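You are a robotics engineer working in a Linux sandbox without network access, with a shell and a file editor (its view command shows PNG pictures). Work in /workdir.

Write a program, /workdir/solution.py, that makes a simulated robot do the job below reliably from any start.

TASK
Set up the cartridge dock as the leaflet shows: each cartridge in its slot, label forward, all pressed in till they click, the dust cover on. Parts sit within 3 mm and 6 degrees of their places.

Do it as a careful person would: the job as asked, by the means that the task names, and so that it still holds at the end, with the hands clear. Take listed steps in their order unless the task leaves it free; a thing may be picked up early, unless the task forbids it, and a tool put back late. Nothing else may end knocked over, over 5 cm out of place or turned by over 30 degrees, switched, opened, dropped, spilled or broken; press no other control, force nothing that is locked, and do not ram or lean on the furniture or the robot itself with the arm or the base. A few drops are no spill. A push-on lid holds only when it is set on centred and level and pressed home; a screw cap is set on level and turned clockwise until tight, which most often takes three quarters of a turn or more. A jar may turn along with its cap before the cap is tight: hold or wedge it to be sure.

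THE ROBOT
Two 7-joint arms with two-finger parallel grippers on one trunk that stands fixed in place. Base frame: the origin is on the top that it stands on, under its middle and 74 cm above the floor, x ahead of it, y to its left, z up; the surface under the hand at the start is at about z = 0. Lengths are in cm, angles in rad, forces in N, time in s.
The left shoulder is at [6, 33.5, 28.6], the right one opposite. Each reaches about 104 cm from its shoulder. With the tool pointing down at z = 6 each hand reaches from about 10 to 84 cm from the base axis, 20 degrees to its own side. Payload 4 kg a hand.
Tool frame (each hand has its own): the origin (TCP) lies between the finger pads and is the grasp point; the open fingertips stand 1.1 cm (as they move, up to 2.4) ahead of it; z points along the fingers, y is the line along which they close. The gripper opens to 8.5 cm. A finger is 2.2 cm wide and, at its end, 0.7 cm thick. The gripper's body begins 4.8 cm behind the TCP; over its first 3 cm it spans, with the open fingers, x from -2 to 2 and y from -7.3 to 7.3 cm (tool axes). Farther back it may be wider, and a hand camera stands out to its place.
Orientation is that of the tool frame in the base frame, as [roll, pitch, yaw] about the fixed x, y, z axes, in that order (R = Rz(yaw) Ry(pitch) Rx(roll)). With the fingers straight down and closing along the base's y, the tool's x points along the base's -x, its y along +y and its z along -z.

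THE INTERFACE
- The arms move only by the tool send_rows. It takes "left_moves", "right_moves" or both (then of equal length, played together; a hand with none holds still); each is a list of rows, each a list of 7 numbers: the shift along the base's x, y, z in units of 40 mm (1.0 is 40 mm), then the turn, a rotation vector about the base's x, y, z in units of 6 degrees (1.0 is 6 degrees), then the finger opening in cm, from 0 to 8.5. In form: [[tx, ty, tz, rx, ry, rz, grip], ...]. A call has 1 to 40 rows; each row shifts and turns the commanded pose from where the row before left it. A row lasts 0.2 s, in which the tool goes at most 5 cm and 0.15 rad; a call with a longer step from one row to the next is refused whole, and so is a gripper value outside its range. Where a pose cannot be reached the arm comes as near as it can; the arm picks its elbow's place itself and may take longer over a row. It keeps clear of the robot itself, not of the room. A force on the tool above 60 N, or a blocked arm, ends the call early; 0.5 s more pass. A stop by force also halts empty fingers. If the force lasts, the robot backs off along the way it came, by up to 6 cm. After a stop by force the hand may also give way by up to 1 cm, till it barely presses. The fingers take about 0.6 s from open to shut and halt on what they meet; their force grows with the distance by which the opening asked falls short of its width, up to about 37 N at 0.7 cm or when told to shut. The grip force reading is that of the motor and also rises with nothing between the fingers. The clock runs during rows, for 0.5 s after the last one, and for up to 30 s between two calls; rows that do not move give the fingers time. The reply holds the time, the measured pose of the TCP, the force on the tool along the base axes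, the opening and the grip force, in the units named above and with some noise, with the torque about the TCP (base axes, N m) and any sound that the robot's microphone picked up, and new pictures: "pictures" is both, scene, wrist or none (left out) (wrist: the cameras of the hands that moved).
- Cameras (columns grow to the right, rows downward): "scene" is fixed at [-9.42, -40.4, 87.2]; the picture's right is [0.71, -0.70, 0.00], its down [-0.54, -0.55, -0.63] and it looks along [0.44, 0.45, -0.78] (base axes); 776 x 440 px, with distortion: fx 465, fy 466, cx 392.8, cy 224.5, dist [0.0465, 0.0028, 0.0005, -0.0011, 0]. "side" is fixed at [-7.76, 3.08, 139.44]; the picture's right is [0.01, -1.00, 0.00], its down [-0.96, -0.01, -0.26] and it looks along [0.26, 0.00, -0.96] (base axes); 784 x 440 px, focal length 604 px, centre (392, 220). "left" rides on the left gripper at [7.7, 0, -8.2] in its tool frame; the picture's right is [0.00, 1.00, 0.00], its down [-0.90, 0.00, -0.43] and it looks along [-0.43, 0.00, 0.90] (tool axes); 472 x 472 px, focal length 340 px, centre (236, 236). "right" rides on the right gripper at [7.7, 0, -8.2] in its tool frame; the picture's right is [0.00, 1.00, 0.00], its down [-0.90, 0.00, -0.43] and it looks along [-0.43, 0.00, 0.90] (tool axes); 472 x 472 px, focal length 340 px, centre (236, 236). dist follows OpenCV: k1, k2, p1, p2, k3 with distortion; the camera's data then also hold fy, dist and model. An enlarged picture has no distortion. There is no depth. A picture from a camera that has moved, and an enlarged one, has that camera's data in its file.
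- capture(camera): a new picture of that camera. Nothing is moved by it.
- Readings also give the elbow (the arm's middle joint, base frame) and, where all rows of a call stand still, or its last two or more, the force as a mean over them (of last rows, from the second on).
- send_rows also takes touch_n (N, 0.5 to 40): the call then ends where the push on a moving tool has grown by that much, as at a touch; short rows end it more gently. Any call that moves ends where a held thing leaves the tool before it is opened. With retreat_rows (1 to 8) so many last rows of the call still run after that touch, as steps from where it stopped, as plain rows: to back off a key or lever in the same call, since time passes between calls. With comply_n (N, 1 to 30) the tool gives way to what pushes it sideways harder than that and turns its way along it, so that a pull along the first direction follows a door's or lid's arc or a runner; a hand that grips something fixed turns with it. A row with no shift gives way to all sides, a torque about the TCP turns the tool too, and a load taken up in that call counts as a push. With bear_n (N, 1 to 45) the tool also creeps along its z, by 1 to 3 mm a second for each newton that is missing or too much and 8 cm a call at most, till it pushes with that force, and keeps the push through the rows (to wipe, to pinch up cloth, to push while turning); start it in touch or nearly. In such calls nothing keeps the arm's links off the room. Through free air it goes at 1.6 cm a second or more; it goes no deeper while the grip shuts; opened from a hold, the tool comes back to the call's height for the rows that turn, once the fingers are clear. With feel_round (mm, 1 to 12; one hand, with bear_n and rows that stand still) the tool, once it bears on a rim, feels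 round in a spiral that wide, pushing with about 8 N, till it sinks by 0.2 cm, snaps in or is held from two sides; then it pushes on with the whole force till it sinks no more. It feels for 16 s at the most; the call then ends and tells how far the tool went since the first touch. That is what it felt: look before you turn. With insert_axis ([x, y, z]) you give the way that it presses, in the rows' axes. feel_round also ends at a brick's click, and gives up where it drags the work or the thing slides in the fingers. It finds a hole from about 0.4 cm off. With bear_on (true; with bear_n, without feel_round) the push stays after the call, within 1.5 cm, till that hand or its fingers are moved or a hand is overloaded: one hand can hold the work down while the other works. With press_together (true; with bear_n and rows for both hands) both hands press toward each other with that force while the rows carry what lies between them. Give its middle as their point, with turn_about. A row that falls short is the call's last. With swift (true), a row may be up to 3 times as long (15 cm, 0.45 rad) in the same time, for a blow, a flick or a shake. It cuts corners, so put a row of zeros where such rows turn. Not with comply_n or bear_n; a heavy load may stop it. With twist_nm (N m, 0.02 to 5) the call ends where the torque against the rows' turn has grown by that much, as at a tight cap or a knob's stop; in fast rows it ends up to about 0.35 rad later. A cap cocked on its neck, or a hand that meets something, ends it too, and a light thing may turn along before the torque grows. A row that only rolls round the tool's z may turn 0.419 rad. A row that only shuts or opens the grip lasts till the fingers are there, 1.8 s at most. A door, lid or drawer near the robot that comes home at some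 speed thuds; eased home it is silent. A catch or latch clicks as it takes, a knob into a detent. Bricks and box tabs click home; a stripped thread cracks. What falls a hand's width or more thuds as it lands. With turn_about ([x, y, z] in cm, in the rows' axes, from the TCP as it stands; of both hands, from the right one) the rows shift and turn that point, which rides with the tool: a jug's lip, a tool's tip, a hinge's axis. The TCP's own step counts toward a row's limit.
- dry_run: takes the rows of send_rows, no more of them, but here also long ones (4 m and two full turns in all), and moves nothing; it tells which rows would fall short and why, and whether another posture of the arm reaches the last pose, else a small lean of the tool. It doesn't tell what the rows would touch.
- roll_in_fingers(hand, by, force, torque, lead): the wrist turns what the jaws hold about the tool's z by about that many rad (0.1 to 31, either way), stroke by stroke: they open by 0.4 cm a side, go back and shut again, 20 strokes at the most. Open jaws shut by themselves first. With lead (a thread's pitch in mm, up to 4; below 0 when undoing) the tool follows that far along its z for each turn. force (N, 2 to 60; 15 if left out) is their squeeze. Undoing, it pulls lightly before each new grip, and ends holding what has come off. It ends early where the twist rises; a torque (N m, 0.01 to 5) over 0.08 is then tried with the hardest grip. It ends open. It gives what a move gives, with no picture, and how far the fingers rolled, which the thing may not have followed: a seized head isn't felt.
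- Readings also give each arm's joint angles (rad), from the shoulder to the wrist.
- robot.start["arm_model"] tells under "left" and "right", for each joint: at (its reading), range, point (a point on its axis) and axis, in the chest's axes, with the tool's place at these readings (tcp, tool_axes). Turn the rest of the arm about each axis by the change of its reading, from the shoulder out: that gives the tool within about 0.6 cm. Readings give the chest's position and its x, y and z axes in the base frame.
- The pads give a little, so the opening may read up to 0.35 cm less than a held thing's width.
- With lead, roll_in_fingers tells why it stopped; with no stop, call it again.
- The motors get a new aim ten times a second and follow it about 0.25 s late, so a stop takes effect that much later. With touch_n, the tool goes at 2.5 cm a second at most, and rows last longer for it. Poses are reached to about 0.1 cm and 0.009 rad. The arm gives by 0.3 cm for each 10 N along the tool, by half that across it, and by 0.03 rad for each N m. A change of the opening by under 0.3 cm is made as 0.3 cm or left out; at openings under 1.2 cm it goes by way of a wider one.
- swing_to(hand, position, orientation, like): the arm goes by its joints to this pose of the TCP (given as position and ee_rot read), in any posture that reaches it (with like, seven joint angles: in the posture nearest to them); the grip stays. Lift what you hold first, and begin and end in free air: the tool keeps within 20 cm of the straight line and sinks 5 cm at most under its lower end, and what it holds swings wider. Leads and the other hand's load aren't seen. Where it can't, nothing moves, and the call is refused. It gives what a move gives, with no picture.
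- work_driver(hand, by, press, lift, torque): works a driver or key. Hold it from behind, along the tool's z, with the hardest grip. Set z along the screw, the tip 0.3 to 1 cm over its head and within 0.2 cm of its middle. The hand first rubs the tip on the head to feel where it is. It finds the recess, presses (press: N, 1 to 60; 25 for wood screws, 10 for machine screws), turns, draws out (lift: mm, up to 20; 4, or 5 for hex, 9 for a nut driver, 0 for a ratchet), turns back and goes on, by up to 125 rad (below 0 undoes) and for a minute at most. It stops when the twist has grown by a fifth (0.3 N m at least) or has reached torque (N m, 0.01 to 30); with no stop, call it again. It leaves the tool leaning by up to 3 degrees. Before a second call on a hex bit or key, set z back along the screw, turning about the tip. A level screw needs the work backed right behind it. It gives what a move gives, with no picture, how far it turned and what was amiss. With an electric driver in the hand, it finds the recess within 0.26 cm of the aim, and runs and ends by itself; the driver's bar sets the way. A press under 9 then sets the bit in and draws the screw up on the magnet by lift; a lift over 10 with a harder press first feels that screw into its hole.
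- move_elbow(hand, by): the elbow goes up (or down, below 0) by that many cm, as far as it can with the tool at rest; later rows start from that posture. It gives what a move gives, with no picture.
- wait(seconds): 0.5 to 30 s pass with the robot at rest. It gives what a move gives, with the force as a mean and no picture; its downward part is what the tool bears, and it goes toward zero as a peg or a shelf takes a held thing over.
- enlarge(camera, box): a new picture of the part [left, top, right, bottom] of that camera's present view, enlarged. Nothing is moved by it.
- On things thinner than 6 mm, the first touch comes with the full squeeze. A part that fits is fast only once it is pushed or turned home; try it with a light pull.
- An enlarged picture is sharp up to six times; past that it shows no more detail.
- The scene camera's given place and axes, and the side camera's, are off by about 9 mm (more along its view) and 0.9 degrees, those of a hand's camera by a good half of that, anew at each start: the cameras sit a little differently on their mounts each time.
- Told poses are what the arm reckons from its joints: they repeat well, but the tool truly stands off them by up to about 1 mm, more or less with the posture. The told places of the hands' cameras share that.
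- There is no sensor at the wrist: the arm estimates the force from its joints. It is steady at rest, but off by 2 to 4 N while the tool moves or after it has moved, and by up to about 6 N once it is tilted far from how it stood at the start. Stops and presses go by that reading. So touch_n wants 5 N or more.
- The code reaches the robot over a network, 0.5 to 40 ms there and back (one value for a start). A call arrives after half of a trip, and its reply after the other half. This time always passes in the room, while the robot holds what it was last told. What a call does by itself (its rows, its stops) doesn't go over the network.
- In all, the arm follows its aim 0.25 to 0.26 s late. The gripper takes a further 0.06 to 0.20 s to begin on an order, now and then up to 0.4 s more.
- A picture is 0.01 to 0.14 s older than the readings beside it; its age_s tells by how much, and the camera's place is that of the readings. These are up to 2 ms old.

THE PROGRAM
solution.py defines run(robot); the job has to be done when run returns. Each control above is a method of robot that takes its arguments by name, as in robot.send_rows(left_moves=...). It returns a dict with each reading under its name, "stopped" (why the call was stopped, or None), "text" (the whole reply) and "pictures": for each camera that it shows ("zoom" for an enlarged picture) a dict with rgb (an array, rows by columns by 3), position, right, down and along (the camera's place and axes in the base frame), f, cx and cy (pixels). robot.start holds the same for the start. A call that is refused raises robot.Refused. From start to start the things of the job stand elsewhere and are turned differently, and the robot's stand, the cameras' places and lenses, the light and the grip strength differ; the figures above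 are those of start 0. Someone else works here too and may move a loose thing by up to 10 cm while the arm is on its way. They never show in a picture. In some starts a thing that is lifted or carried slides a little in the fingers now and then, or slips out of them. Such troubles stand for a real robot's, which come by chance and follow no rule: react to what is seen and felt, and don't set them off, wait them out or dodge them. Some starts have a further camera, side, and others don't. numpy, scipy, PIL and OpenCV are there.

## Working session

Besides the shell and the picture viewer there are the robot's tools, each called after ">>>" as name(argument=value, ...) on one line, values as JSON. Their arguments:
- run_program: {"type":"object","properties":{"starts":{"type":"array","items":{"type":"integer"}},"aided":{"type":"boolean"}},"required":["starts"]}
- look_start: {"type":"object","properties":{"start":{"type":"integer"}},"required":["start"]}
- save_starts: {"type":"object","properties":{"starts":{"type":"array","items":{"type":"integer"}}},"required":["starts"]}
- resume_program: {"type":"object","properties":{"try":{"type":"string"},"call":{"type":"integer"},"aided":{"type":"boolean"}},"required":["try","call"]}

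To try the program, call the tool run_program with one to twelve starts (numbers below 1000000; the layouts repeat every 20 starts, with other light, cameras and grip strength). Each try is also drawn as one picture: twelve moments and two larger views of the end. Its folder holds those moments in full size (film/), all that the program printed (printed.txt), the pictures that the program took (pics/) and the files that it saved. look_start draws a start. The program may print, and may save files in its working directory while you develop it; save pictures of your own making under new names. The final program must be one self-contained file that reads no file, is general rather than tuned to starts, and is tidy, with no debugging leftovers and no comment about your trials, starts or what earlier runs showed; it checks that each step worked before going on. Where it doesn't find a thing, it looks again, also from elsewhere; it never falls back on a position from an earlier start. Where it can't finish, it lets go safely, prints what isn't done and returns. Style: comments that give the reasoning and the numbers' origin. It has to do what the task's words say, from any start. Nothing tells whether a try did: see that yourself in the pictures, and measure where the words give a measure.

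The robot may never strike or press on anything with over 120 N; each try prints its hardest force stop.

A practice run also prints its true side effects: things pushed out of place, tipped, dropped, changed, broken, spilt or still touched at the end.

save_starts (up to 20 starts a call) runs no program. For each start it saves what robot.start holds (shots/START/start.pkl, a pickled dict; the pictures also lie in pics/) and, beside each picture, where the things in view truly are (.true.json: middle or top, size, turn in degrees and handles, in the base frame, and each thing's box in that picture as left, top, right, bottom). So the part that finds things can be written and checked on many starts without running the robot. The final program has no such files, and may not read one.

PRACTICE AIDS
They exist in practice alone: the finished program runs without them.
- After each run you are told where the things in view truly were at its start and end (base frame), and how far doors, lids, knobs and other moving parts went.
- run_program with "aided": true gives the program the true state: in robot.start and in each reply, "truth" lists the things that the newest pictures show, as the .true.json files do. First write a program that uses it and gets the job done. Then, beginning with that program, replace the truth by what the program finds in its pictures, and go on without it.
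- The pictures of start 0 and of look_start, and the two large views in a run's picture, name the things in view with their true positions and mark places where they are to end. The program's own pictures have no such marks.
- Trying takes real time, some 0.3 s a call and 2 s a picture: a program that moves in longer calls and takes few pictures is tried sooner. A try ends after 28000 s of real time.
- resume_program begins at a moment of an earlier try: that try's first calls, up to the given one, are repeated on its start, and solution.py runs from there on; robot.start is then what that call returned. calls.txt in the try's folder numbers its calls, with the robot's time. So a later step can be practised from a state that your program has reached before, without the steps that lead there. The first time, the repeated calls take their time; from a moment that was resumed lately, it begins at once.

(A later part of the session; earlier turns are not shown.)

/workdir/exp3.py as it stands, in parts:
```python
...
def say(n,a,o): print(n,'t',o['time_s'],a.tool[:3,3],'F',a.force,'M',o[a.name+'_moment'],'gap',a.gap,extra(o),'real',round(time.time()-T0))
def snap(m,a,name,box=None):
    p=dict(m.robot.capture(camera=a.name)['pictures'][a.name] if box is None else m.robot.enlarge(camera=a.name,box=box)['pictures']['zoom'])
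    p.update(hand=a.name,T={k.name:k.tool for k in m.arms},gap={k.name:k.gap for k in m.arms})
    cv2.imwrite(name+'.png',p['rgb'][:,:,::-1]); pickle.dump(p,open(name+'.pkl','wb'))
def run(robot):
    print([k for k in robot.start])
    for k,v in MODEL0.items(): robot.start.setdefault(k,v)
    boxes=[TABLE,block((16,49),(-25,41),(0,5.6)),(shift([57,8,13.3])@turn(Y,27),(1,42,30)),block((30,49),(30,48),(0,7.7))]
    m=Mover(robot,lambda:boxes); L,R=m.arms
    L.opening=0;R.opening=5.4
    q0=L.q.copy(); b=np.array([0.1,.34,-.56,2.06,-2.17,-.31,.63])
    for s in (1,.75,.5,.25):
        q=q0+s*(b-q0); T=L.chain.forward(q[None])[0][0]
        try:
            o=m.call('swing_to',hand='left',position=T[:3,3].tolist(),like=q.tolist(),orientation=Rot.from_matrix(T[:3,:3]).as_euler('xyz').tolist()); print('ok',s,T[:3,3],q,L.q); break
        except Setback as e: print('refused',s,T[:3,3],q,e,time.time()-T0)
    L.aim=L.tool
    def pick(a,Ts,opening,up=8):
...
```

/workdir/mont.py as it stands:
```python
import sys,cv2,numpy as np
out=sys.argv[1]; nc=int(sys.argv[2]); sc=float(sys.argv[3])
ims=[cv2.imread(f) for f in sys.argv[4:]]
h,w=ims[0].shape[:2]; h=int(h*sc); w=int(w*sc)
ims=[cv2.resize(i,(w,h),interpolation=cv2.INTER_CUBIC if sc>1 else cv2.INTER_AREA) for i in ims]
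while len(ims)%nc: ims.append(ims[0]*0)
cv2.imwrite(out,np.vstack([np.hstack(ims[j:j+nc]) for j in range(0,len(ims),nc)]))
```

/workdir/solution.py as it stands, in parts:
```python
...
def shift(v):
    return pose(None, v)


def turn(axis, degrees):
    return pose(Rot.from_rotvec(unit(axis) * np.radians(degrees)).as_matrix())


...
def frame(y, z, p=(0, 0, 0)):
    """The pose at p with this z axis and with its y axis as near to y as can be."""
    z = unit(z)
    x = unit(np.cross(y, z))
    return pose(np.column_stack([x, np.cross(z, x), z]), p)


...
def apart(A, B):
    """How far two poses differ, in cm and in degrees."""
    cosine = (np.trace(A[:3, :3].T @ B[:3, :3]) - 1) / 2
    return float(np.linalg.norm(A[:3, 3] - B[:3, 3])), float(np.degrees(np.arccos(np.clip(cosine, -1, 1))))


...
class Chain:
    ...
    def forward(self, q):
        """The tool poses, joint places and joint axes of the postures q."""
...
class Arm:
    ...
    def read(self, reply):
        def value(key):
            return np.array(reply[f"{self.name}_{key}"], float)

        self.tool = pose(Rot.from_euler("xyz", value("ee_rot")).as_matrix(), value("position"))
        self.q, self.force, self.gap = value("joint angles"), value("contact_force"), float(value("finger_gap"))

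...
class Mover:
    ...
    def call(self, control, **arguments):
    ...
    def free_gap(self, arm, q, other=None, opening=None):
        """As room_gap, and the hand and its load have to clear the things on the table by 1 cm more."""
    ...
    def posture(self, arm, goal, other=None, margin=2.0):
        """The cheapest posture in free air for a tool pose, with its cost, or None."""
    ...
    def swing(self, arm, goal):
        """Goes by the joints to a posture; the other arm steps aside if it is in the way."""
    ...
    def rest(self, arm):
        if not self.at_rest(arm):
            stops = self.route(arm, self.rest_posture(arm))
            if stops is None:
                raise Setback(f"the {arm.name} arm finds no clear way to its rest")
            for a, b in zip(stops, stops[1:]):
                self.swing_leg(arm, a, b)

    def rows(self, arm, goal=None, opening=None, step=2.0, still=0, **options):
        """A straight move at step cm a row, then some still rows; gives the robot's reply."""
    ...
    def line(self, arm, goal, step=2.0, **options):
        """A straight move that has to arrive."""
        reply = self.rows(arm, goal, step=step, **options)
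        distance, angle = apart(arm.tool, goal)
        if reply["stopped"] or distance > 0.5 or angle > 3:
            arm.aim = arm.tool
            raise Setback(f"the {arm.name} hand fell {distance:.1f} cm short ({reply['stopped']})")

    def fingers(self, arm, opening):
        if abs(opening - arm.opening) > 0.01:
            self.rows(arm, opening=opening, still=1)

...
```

```bash
cd /workdir && cat runs/008_start0/printed.txt | cut -c1-420 | head -30; python mont.py tmp/m.png 4 0.9 runs/008_start0/{purple_hover,purple_done,stick,stick_hover,stick_done,knob,under,underz,knob_hover,knob_done,cover,cover_hover}.png
```

```text
['stopped', 'text', 'time_s', 'left_position', 'left_ee_rot', 'left_contact_force', 'left_moment', 'left_finger_gap', 'left_grip_force', 'left_joint angles', 'left_elbow', 'right_position', 'right_ee_rot', 'right_contact_force', 'right_moment', 'right_finger_gap', 'right_grip_force', 'right_joint angles', 'right_elbow', 'chest position', 'chest axes', 'pictures', 'arm_model']
refused 1 [50.88  7.87 21.22] [ 0.1   0.34 -0.56  2.06 -2.17 -0.31  0.63] swing_to was refused: it found no way there; nothing moved 51.7812602519989
refused 0.75 [51.16  5.15 21.05] [ 0.15  0.35 -0.43  2.11 -1.97 -0.05  0.68] swing_to was refused: it found no way there; nothing moved 52.07763957977295
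ok 0.5 [48.33  2.66 20.29] [ 0.19  0.36 -0.3   2.16 -1.76  0.22  0.73] [ 0.19  0.36 -0.31  2.16 -1.72  0.21  0.7 ]
[[ 0.  1. -0.  0.]
 [ 1.  0. -0.  0.]
 [ 0.  0. -1.  2.]
 [ 0.  0.  0.  1.]] (20.3399336282103, 72.80216986008361)
[ 1.18  0.43  0.93  2.01 -0.43  0.92 -1.59]
feel purple t 61.6 [38.29 15.76  8.42] F [-1.1  1.8 -1.2] M [-0.1, -0.11, 0.02] gap 1.6 ['the left tool went since the first touch: [-0.01, 0.01, -0.87]', 'heard: snap', 'stopped in row 3 (left hand): it sank and bears again, or is held from two sides; the commanded pose is now the measured one'] real 68
   goal [38.3  15.75  8.4 ]
after t 62.7 [38.29 15.75  8.42] F [-1.4  1.4 -1.9] M [-0.12, -0.1, 0.05] gap 1.6 [] real 71
down t 78.2 [22.03  7.97  5.54] F [ 1.3 -1.1  1.3] M [0.08, 0.11, -0.01] gap 2.6 [] real 84
shut t 79.8 [22.03  7.97  5.53] F [ 1.  -1.   1.5] M [0.05, 0.11, -0.02] gap 0.88 [] real 86
feel stick t 88.5 [38.94 -1.38  7.75] F [ 0.7 -0.5  2.6] M [0.05, 0.05, 0.03] gap 0.88 ['the right tool went since the first touch: [0.0, 0.02, -0.9]', 'heard: snap', 'stopped in row 3 (right hand): it sank and bears again, or is held from two sides; the commanded pose is now the measured one'] real 98
   goal [39.   -1.45  7.7 ]
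after t 89.6 [38.94 -1.38  7.75] F [ 0.6 -0.6  2. ] M [0.01, 0.02, 0.05] gap 0.88 [] real 100
down t 107.2 [ 20.11 -30.55   2.74] F [-1.2  0.2 -0.8] M [-0.07, -0.18, 0.18] gap 4.56 [] real 115
shut t 108.5 [ 20.11 -30.54   2.71] F [-1.2  0.3 -0.9] M [-0.08, -0.17, 0.17] gap 2.73 [] real 117
feel knob t 143.8 [33.2  -1.21  6.84] F [-0.8  0.4  1.3] M [-0.08, -0.05, 0.1] gap 2.69 ['the left tool went since the first touch: [0.13, 0.24, -1.09]', 'heard: snap', 'stopped in row 3 (left hand): it sank and bears again, or is held from two sides; the commanded pose is now the measured one'] real 166
   goal [33.1  -1.45  7.15]
after t 144.9 [33.2  -1.21  6.84] F [-0.4  0.8  0.8] M [-0.08, -0.08, 0.09] gap 2.69 [] real 169
down t 154.3 [39.71 39.48  9.  ] F [-1.5  0.4 -1.7] M [0.17, -0.24, 0.0] gap 3.23 [] real 177
shut t 155.6 [39.78 39.48  9.  ] F [-0.8  0.  -1.2] M [0.2, -0.1, 0.02] gap 1.41 [] real 178
cover down t 165.7 [36.05 10.41 12.9 ] F [-1.6 -0.2 -1.4] M [-0.09, -0.1, -0.02] gap 1.41 ["stopped in row 5 (left hand): the force on the tool changed by as much as was asked; the commanded pose now lies on the row's line, as far along as the tool got"] real 191
cover press t 168.4 [36.09 10.33 12.68] F [-3.5  2.8 17.5] M [-0.39, 0.08, -0.02] gap 1.41 [] real 196
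Traceback (most recent call last):
```

View /workdir/tmp/m.png

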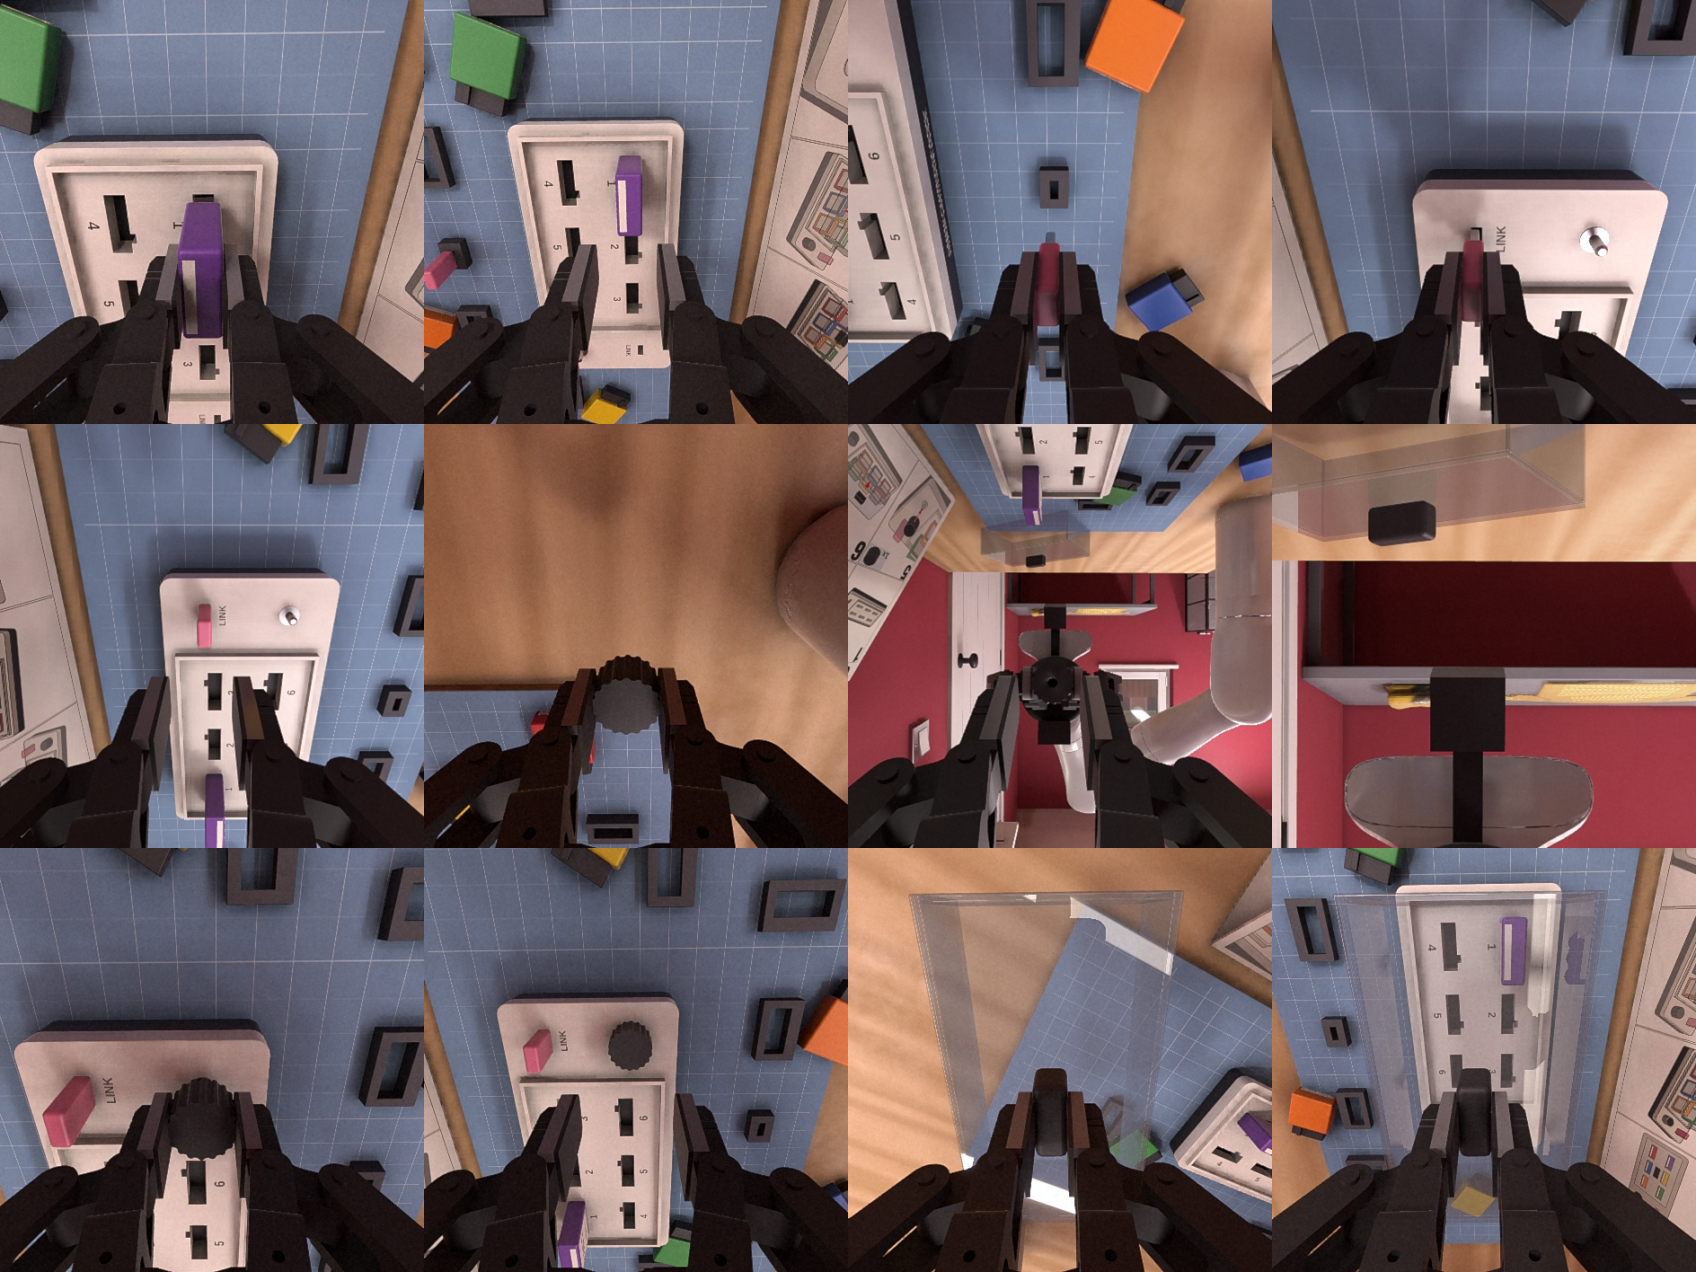

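View /workdir/runs/008_start0/film.png

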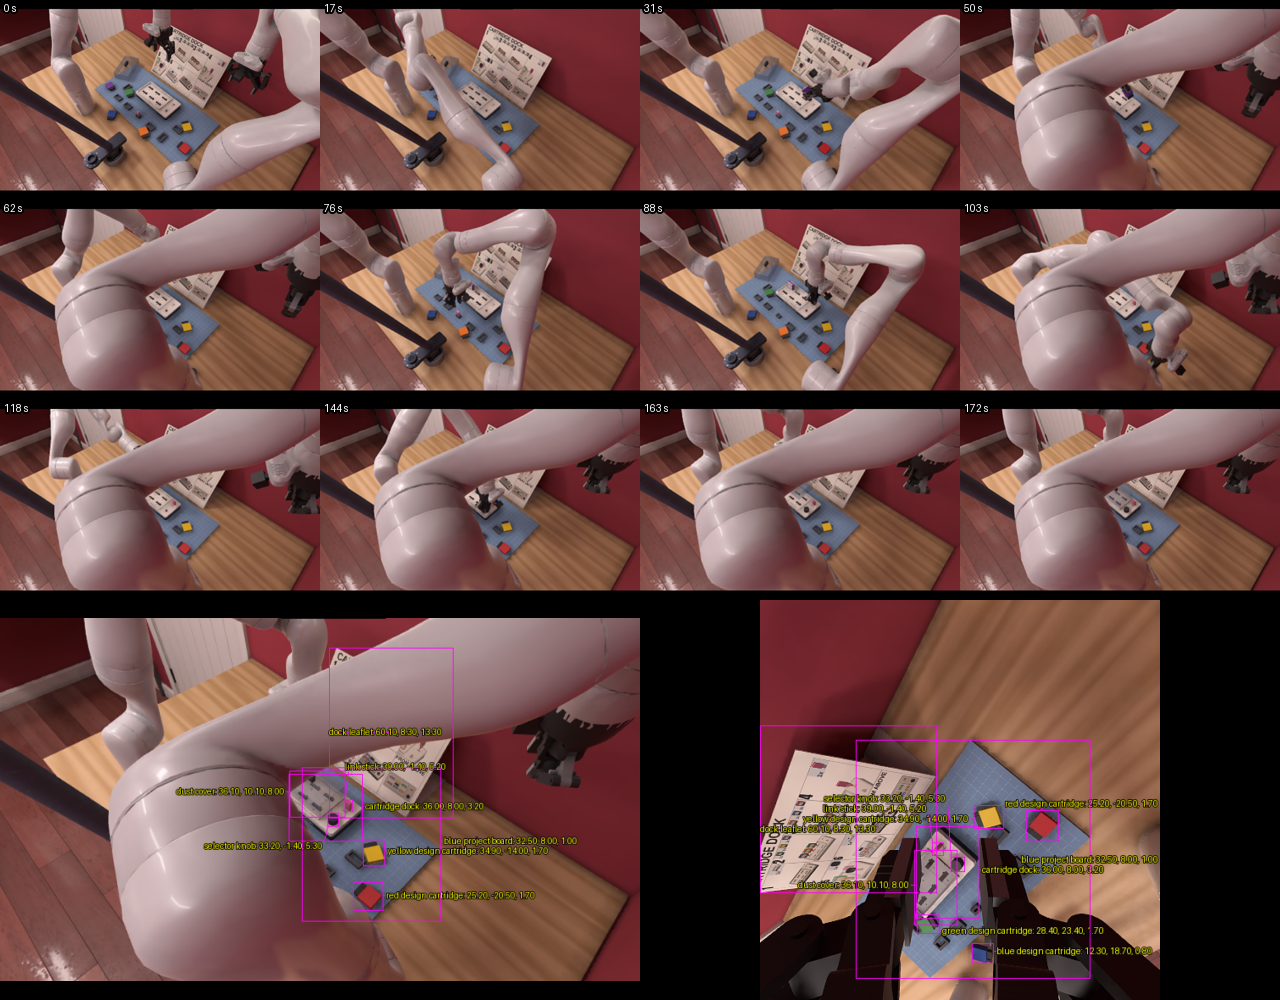

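```bash
cd /workdir && tail -12 runs/008_start0/calls.txt && python - <<'E'
s=open('exp3.py').read()
head=s[:s.index("    L.opening=0;R.opening=5.4")]
open('exphead.py','w').write(head)
open('exp4.py','w').write(head+'''    L.opening=0; print(L.q,L.tool,R.q)
    T=frame(X,-Z,(36,10.4,9+3.4)); 
    if apart(T,L.tool)[1]>90: T=T@turn(Z,180)
    snap(m,L,'c_hover')
    m.line(L,shift(.9*Z)@T); print(L.q); snap(m,L,'c_low')
    o=m.rows(L,still=2,bear_n=12,feel_round=5); say('feel',L,o); snap(m,L,'c_felt')
    o=m.rows(L,still=8,bear_n=25); say('press',L,o); snap(m,L,'c_pressed')
    m.fingers(L,3); print(L.q)
    print(robot.dry_run(left_moves=[[0,0,.5,0,0,0,3]]*4)['text'])
    o=m.rows(L,shift(8*Z)@L.aim); say('up',L,o); print(L.q); snap(m,L,'c_done')
    m.rest(L)
    for i,(p,z) in enumerate([((24,-4,12),(.6,.6,-.5)),((22,8,12),(.85,0,-.5))]):
        r=m.posture(R,frame(np.cross(z,Z),z,p)) or m.posture(R,frame(-np.cross(z,Z),z,p))
        if r: m.swing(R,r[0]); m.call('wait',seconds=.5); snap(m,R,f'c_side{i}')
    m.rest(R)
    for q in ([0.19,0.2,-.3,2.0,-1.76,0.22,.73],[0.1,.0,-.56,2.06,-2.17,-.31,.63],[0.1,.34,-.56,2.06,-2.17,-.31,.63],[0.1,.42,-.56,1.96,-2.17,-.31,.63]):
        q=np.array(q); T=L.chain.forward(q[None])[0][0]
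        print(m.free_gap(L,q[None]))
        try:
            o=m.call('swing_to',hand='left',position=T[:3,3].tolist(),like=q.tolist(),orientation=Rot.from_matrix(T[:3,:3]).as_euler('xyz').tolist()); print('ok',T[:3,3],q,L.q)
        except Setback as e: print('refused',T[:3,3],q,e)
''')
E
cat src/*.py model0.py exp4.py > solution.py; python - <<'E'
import cv2,numpy as np,glob
ims=[cv2.resize(cv2.imread(f'/workdir/shots/{s}/pics/000_scene.png'),(388,220),interpolation=cv2.INTER_AREA) for s in range(20)]
cv2.imwrite('/workdir/tmp/m.png',np.vstack([np.hstack(ims[i:i+4]) for i in range(0,20,4)]))
E
```

```text
83 153.2 s send_rows
84 154.3 s send_rows
85 155.6 s send_rows
86 157.3 s send_rows
87 157.3 s capture
88 162.8 s swing_to
89 162.8 s capture
90 164.2 s send_rows
91 165.7 s send_rows
92 168.4 s send_rows
93 170.2 s send_rows
94 171.6 s send_rows
```

View /workdir/tmp/m.png

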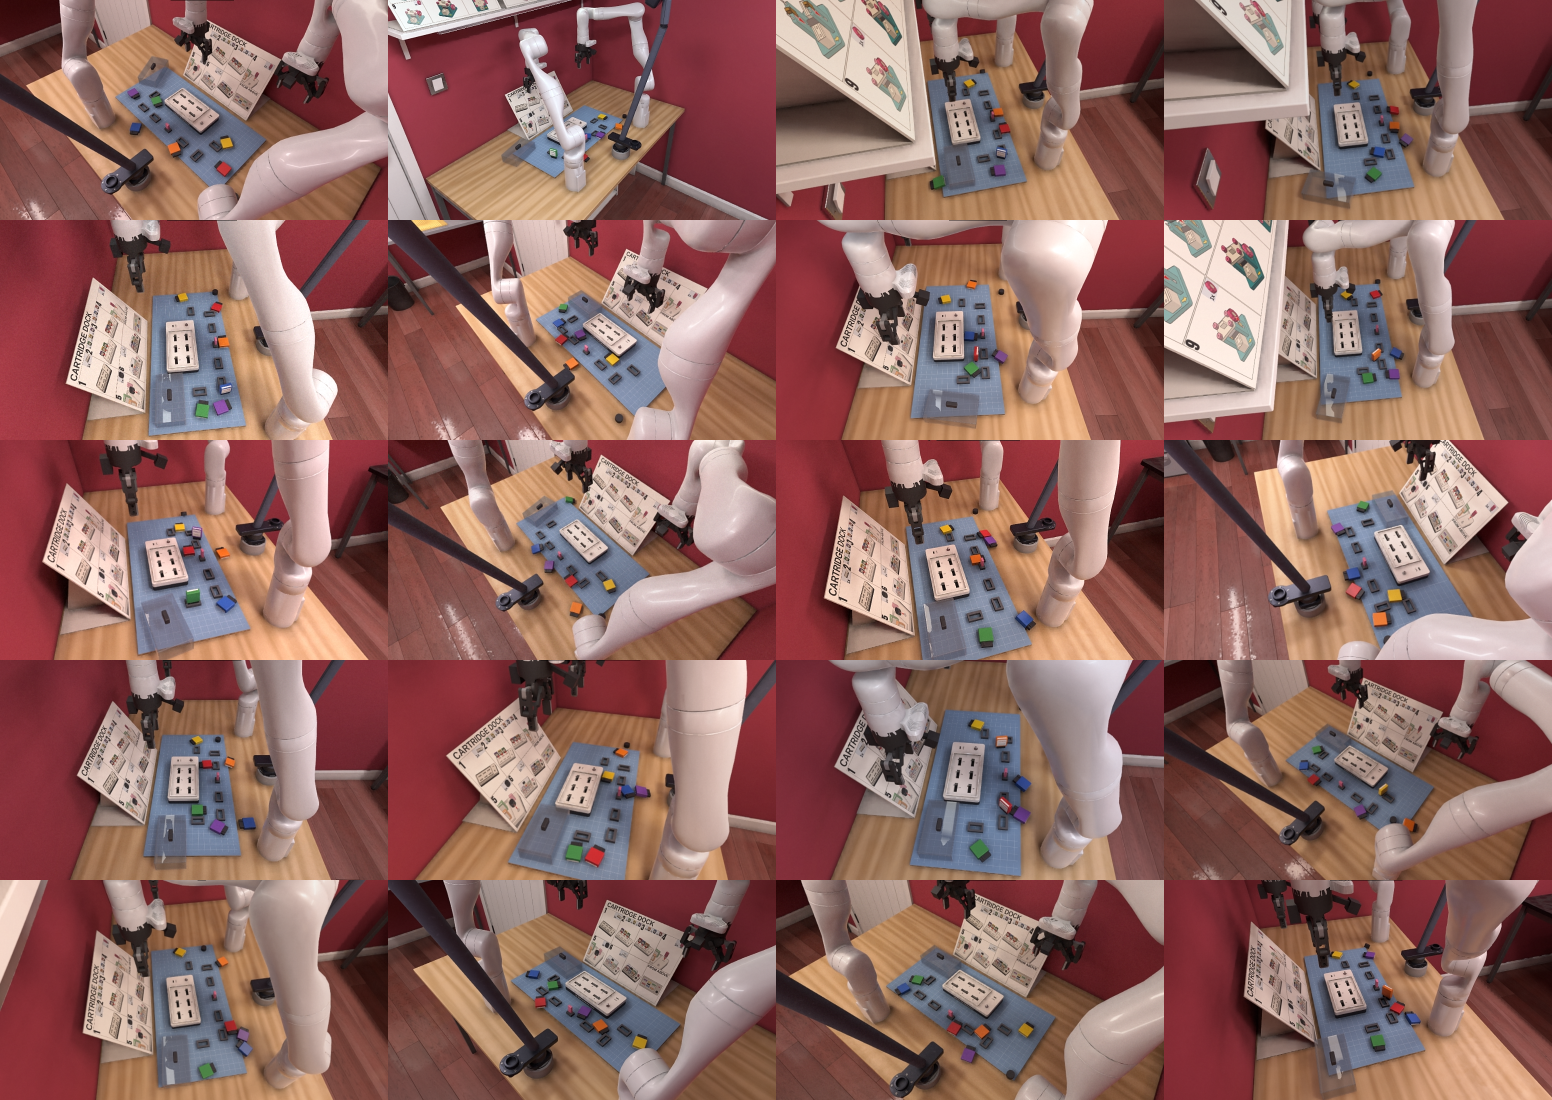

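>>> resume_program(try="008_start0", call=89)

```text
start 0: the program ran to its end; ended at 210 s after 16 calls; force stops 0; side effects: none; picture: runs/009_start0/film.png
truly, at the start (base frame, cm): dust cover middle [39.8, 39.5, 4.3], turned -153.0 degrees; purple design cartridge middle [23.7, 35.4, 1.7], turned 174.0 degrees; yellow design cartridge middle [34.9, -14.0, 1.7], turned -32.0 degrees; green design cartridge middle [28.4, 23.4, 1.7], turned 159.0 degrees; red design cartridge middle [25.2, -20.5, 1.7], turned 2.0 degrees; blue design cartridge middle [12.3, 18.7, 0.8], turned 128.0 degrees; orange design cartridge middle [17.3, -1.6, 1.7], turned 158.0 degrees; link stick middle [22.0, 8.0, 3.2], turned -90.0 degrees; selector knob middle [20.1, -30.5, 0.9], turned -14.0 degrees; dock leaflet middle [60.1, 8.3, 13.3], turned -90.0 degrees; cartridge dock middle [36.0, 8.0, 3.2], turned -90.0 degrees; blue project board middle [32.5, 8.0, 1.0], turned -90.0 degrees
truly, at the end (base frame, cm): dust cover middle [35.7, 10.4, 7.7], turned -92.0 degrees; purple design cartridge middle [38.2, 15.8, 5.7], turned -91.0 degrees; yellow design cartridge middle [34.9, -14.0, 1.7], turned -32.0 degrees; green design cartridge middle [28.4, 23.4, 1.7], turned 159.0 degrees; red design cartridge middle [25.2, -20.5, 1.7], turned 2.0 degrees; blue design cartridge middle [12.3, 18.7, 0.8], turned 128.0 degrees; orange design cartridge middle [17.3, -1.6, 1.7], turned 158.0 degrees; link stick middle [41.8, -10.4, 1.8], turned -73.0 degrees; selector knob middle [32.7, -1.3, 5.3], turned -16.0 degrees; dock leaflet middle [60.1, 8.3, 13.3], turned -90.0 degrees; cartridge dock middle [35.7, 8.0, 3.2], turned -91.0 degrees; blue project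 board middle [32.5, 8.0, 1.0], turned -90.0 degrees
['stopped', 'text', 'time_s', 'left_position', 'left_ee_rot', 'left_contact_force', 'left_moment', 'left_finger_gap', 'left_grip_force', 'left_joint angles', 'left_elbow', 'right_position', 'right_ee_rot', 'right_contact_force', 'right_moment', 'right_finger_gap', 'right_grip_force', 'right_joint angles', 'right_elbow', 'chest position', 'chest axes', 'taken', 'pictures', 'arm_model']
[ 1.26  0.34  0.8   1.91 -0.28  1.01 -1.9 ] [[ 0.    1.    0.   35.95]
 [ 1.   -0.    0.   10.37]
 [ 0.    0.   -1.   20.37]
 [ 0.    0.    0.    1.  ]] [-0.34 -0.3   0.01  1.5   2.9  -1.6   2.46]
[ 1.17  0.46  0.72  2.02 -0.41  0.8  -1.79]
feel t 186.7 [35.59 10.6  12.56] F [ 0.   1.1 -5.3] M [-0.23, -0.02, 0.01] gap 1.41 ['the left tool went since the first touch: [-0.43, 0.16, 0.16]', 'stopped in row 3 (left hand): it sank and bears again, or is held from two sides; the commanded pose is now the measured one'] real 161
press t 189.1 [35.73 10.5  12.37] F [-3.8  3.2 25.2] M [0.33, 0.07, 0.11] gap 1.41 [] real 165
[ 1.14  0.46  0.68  2.06 -0.43  0.75 -1.74]
every row is in reach
up t 192.7 [35.55 10.55 19.22] F [-2.2  0.8 -1.7] M [-0.16, -0.29, -0.01] gap 3.04 [] real 169
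[ 1.23  0.32  0.76  1.97 -0.28  0.93 -1.87]
[7.91]
ok [54.86  0.08 35.58] [ 0.19  0.2  -0.3   2.   -1.76  0.22  0.73] [ 0.22  0.2  -0.27  2.   -1.77  0.23  0.73]
[12.82]
ok [50.63  7.89 37.38] [ 0.1   0.   -0.56  2.06 -2.17 -0.31  0.63] [ 0.18 -0.   -0.47  2.06 -2.17 -0.31  0.63]
[4.39]
ok [50.88  7.87 21.22] [ 0.1   0.34 -0.56  2.06 -2.17 -0.31  0.63] [ 0.11  0.34 -0.55  2.06 -2.17 -0.3   0.63]
[1.19]
ok [54.48  5.87 21.24] [ 0.1   0.42 -0.56  1.96 -2.17 -0.31  0.63] [ 0.08  0.43 -0.59  1.96 -2.15 -0.33  0.61]
```

```bash
cd /workdir && ls runs/009_start0 runs/009_start0/film; tail -18 runs/009_start0/calls.txt; python mont.py tmp/m.png 4 0.9 runs/009_start0/c_{hover,low,felt,pressed,done,side*}.png
```

```text
runs/009_start0:
c_done.pkl
c_done.png
c_felt.pkl
c_felt.png
c_hover.pkl
c_hover.png
c_low.pkl
c_low.png
c_pressed.pkl
c_pressed.png
calls.txt
film
film.png
pics
printed.txt
solution.py

runs/009_start0/film:
00_47s.png
01_58s.png
02_63s.png
03_75s.png
04_104s.png
05_119s.png
06_126s.png
07_142s.png
08_161s.png
09_187s.png
10_198s.png
11_210s.png
88 176.4 s swing_to
89 176.4 s capture
90 176.4 s capture
91 177.8 s send_rows
92 177.8 s capture
93 186.7 s send_rows
94 186.7 s capture
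95 189.1 s send_rows
96 189.1 s capture
97 191.3 s send_rows
98 191.3 s dry_run
99 192.7 s send_rows
100 192.7 s capture
101 197.5 s swing_to
102 205.7 s swing_to
103 207.9 s swing_to
104 209.5 s swing_to
105 210.5 s swing_to[ WARN:0@0.031] global loadsave.cpp:275 findDecoder imread_('runs/009_start0/c_side*.png'): can't open/read file: check file path/integrity
Traceback (most recent call last):
  File "/workdir/mont.py", line 5, in <module>
    ims=[cv2.resize(i,(w,h),interpolation=cv2.INTER_CUBIC if sc>1 else cv2.INTER_AREA) for i in ims]
         ~~~~~~~~~~^^^^^^^^^^^^^^^^^^^^^^^^^^^^^^^^^^^^^^^^^^^^^^^^^^^^^^^^^^^^^^^^^^^
cv2.error: OpenCV(4.12.0) /io/opencv/modules/imgproc/src/resize.cpp:4208: error: (-215:Assertion failed) !ssize.empty() in function 'resize'
```

View /workdir/tmp/m.png

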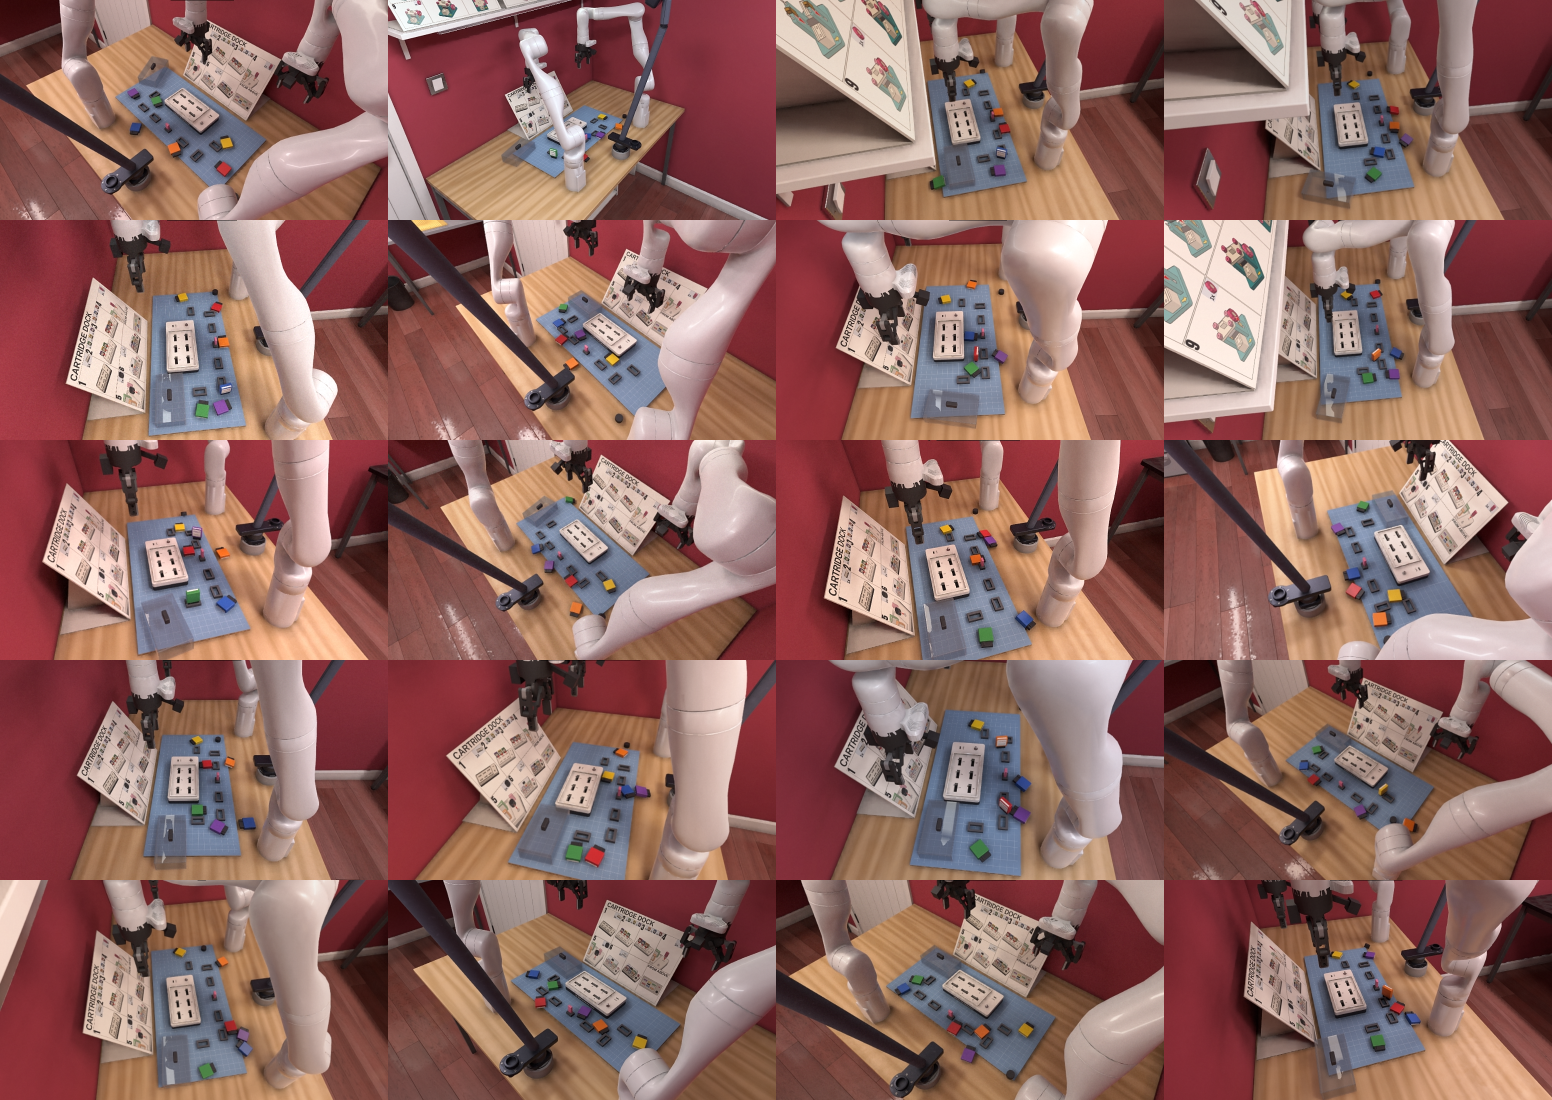

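```bash
cd /workdir && diff <(head -89 runs/008_start0/calls.txt | awk '{print $1,$2-p,$4;p=$2}') <(head -89 runs/009_start0/calls.txt| awk '{print $1,$2-p,$4;p=$2}') | awk '{print}' | grep -v capture | paste - - - - | head -40; ls runs/009_start0/pics | tr '\n' ' '; python mont.py tmp/m.png 3 1.0 runs/009_start0/c_{hover,low,felt,pressed,done}.png
```

```text
29c29	< 29 2.3 swing_to	---	> 29 2.2 swing_to
31c31	< 31 1.3 send_rows	---	> 31 1.4 send_rows
33c33	< 33 4 send_rows	---	> 33 3.6 send_rows
37,38c37,38	< 38 4.7 swing_to	---	> 38 4.6 swing_to
40,41c40,41	< 40 2.2 swing_to	< 41 1.3 send_rows	---
> 40 2.1 swing_to	> 41 1.4 send_rows	44,45c44,45	< 44 1.6 send_rows
< 45 1.3 send_rows	---	> 44 1.5 send_rows	> 45 1.4 send_rows
48c48	< 48 1.4 send_rows	---	> 48 1 send_rows
50c50	< 50 3.5 send_rows	---	> 50 19.8 send_rows
52,56c52,56	< 52 1.3 send_rows	< 53 1.3 send_rows	< 55 3.4 swing_to
< 56 1.8 swing_to	---	> 52 1.7 send_rows	> 53 1.4 send_rows
> 55 3.3 swing_to	> 56 1.9 swing_to	58,59c58,59	< 58 3 swing_to
< 59 1.3 send_rows	---	> 58 2.9 swing_to	> 59 1.2 send_rows
61,63c61,63	< 61 1.2 send_rows	< 62 1.3 send_rows	< 63 1.3 send_rows
---	> 61 1.1 send_rows	> 62 1.5 send_rows	> 63 1.4 send_rows
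66c66	< 66 5.6 swing_to	---	> 66 5.5 swing_to
69c69	< 69 1.9 swing_to	---	> 69 2.1 swing_to
76c76	< 76 5.9 send_rows	---	> 76 3.4 send_rows
78,79c78,79	< 78 1.4 send_rows	< 79 1.3 send_rows	---
> 78 1.3 send_rows	> 79 1.4 send_rows	83,85c83,85	< 83 1.9 send_rows
< 84 1.1 send_rows	< 85 1.3 send_rows	---	> 83 1.7 send_rows
> 84 1.2 send_rows	> 85 1.5 send_rows		
113_left.json 113_left.png 114_left.json 114_left.png 116_left.json 116_left.png 119_left.json 119_left.png 121_left.json 121_left.png 125_left.json 125_left.png 
```

View /workdir/tmp/m.png

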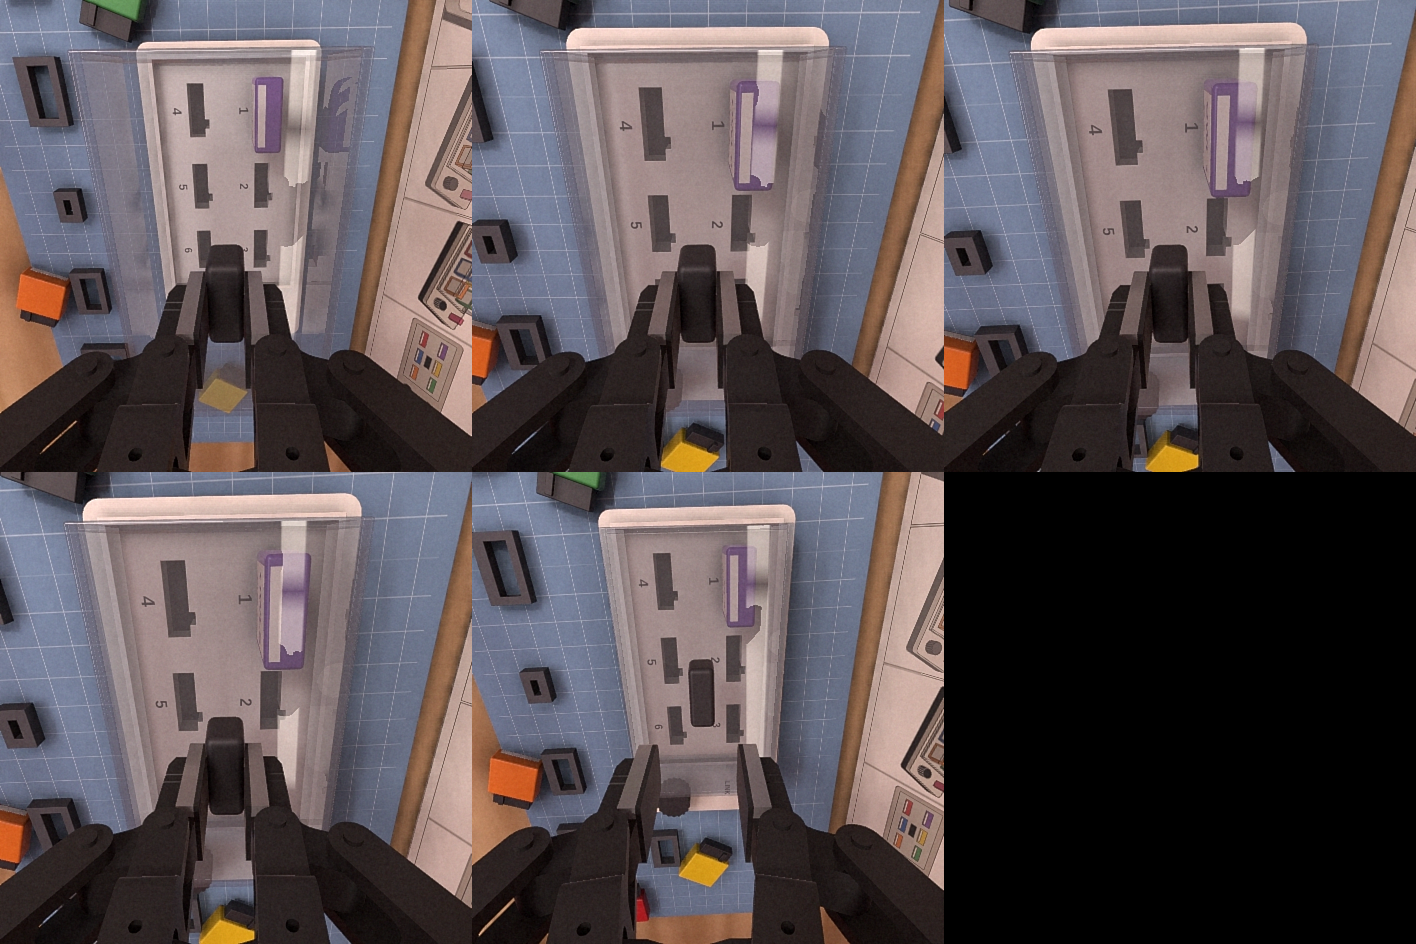

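View /workdir/runs/009_start0/film.png

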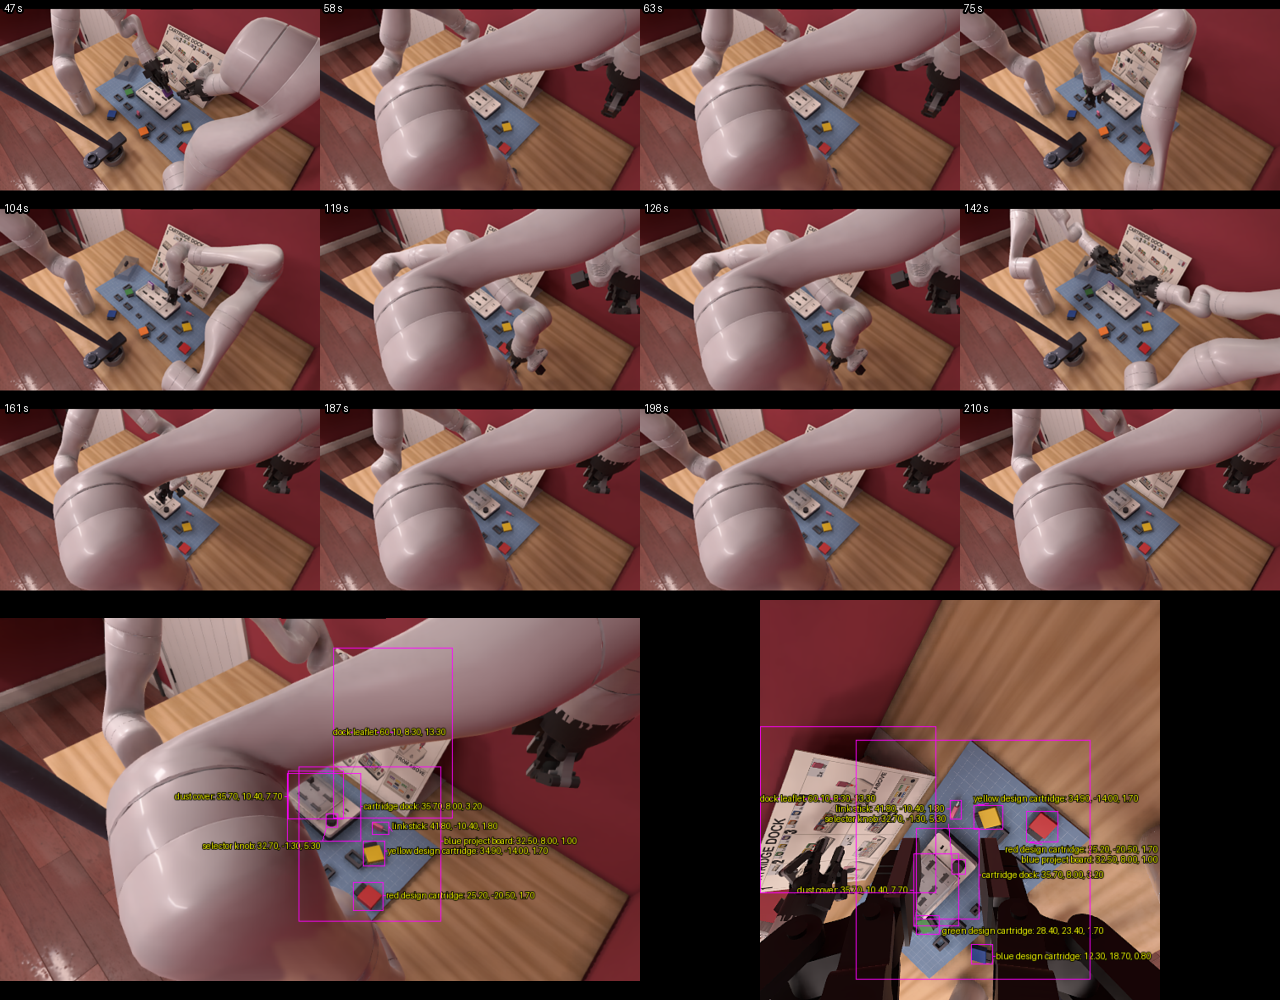

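```bash
cd /workdir && sed -n 36,54p runs/009_start0/calls.txt | paste - - - -; sed -n 36,54p runs/008_start0/calls.txt | paste - - - -; python - <<'E'
import cv2,numpy as np
a=cv2.imread('runs/009_start0/film/04_104s.png'); print(a.shape)
import glob
b=cv2.imread(glob.glob('runs/008_start0/film/*88s.png')[0])
h,w=a.shape[:2]
c=lambda a:cv2.resize(a[int(h*.35):int(h*.7),int(w*.42):int(w*.65)],None,fx=5,fy=5,interpolation=cv2.INTER_CUBIC)
cv2.imwrite('tmp/m.png',np.hstack([c(a),c(b)]))
E
```

```text
36 64.9 s send_rows	37 65.0 s capture	38 69.6 s swing_to	39 71.9 s swing_to
40 74.0 s swing_to	41 75.4 s send_rows	42 76.7 s send_rows	43 77.8 s send_rows
44 79.3 s send_rows	45 80.7 s send_rows	46 80.7 s capture	47 83.2 s send_rows
48 84.2 s send_rows	49 84.2 s capture	50 104.0 s send_rows	51 105.1 s wait
52 106.8 s send_rows	53 108.2 s send_rows	54 108.2 s capture	
36 65.3 s send_rows	37 65.3 s capture	38 70.0 s swing_to	39 72.3 s swing_to
40 74.5 s swing_to	41 75.8 s send_rows	42 77.1 s send_rows	43 78.2 s send_rows
44 79.8 s send_rows	45 81.1 s send_rows	46 81.1 s capture	47 83.6 s send_rows
48 85.0 s send_rows	49 85.0 s capture	50 88.5 s send_rows	51 89.6 s wait
52 90.9 s send_rows	53 92.2 s send_rows	54 92.3 s capture	
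(400, 640, 3)
```

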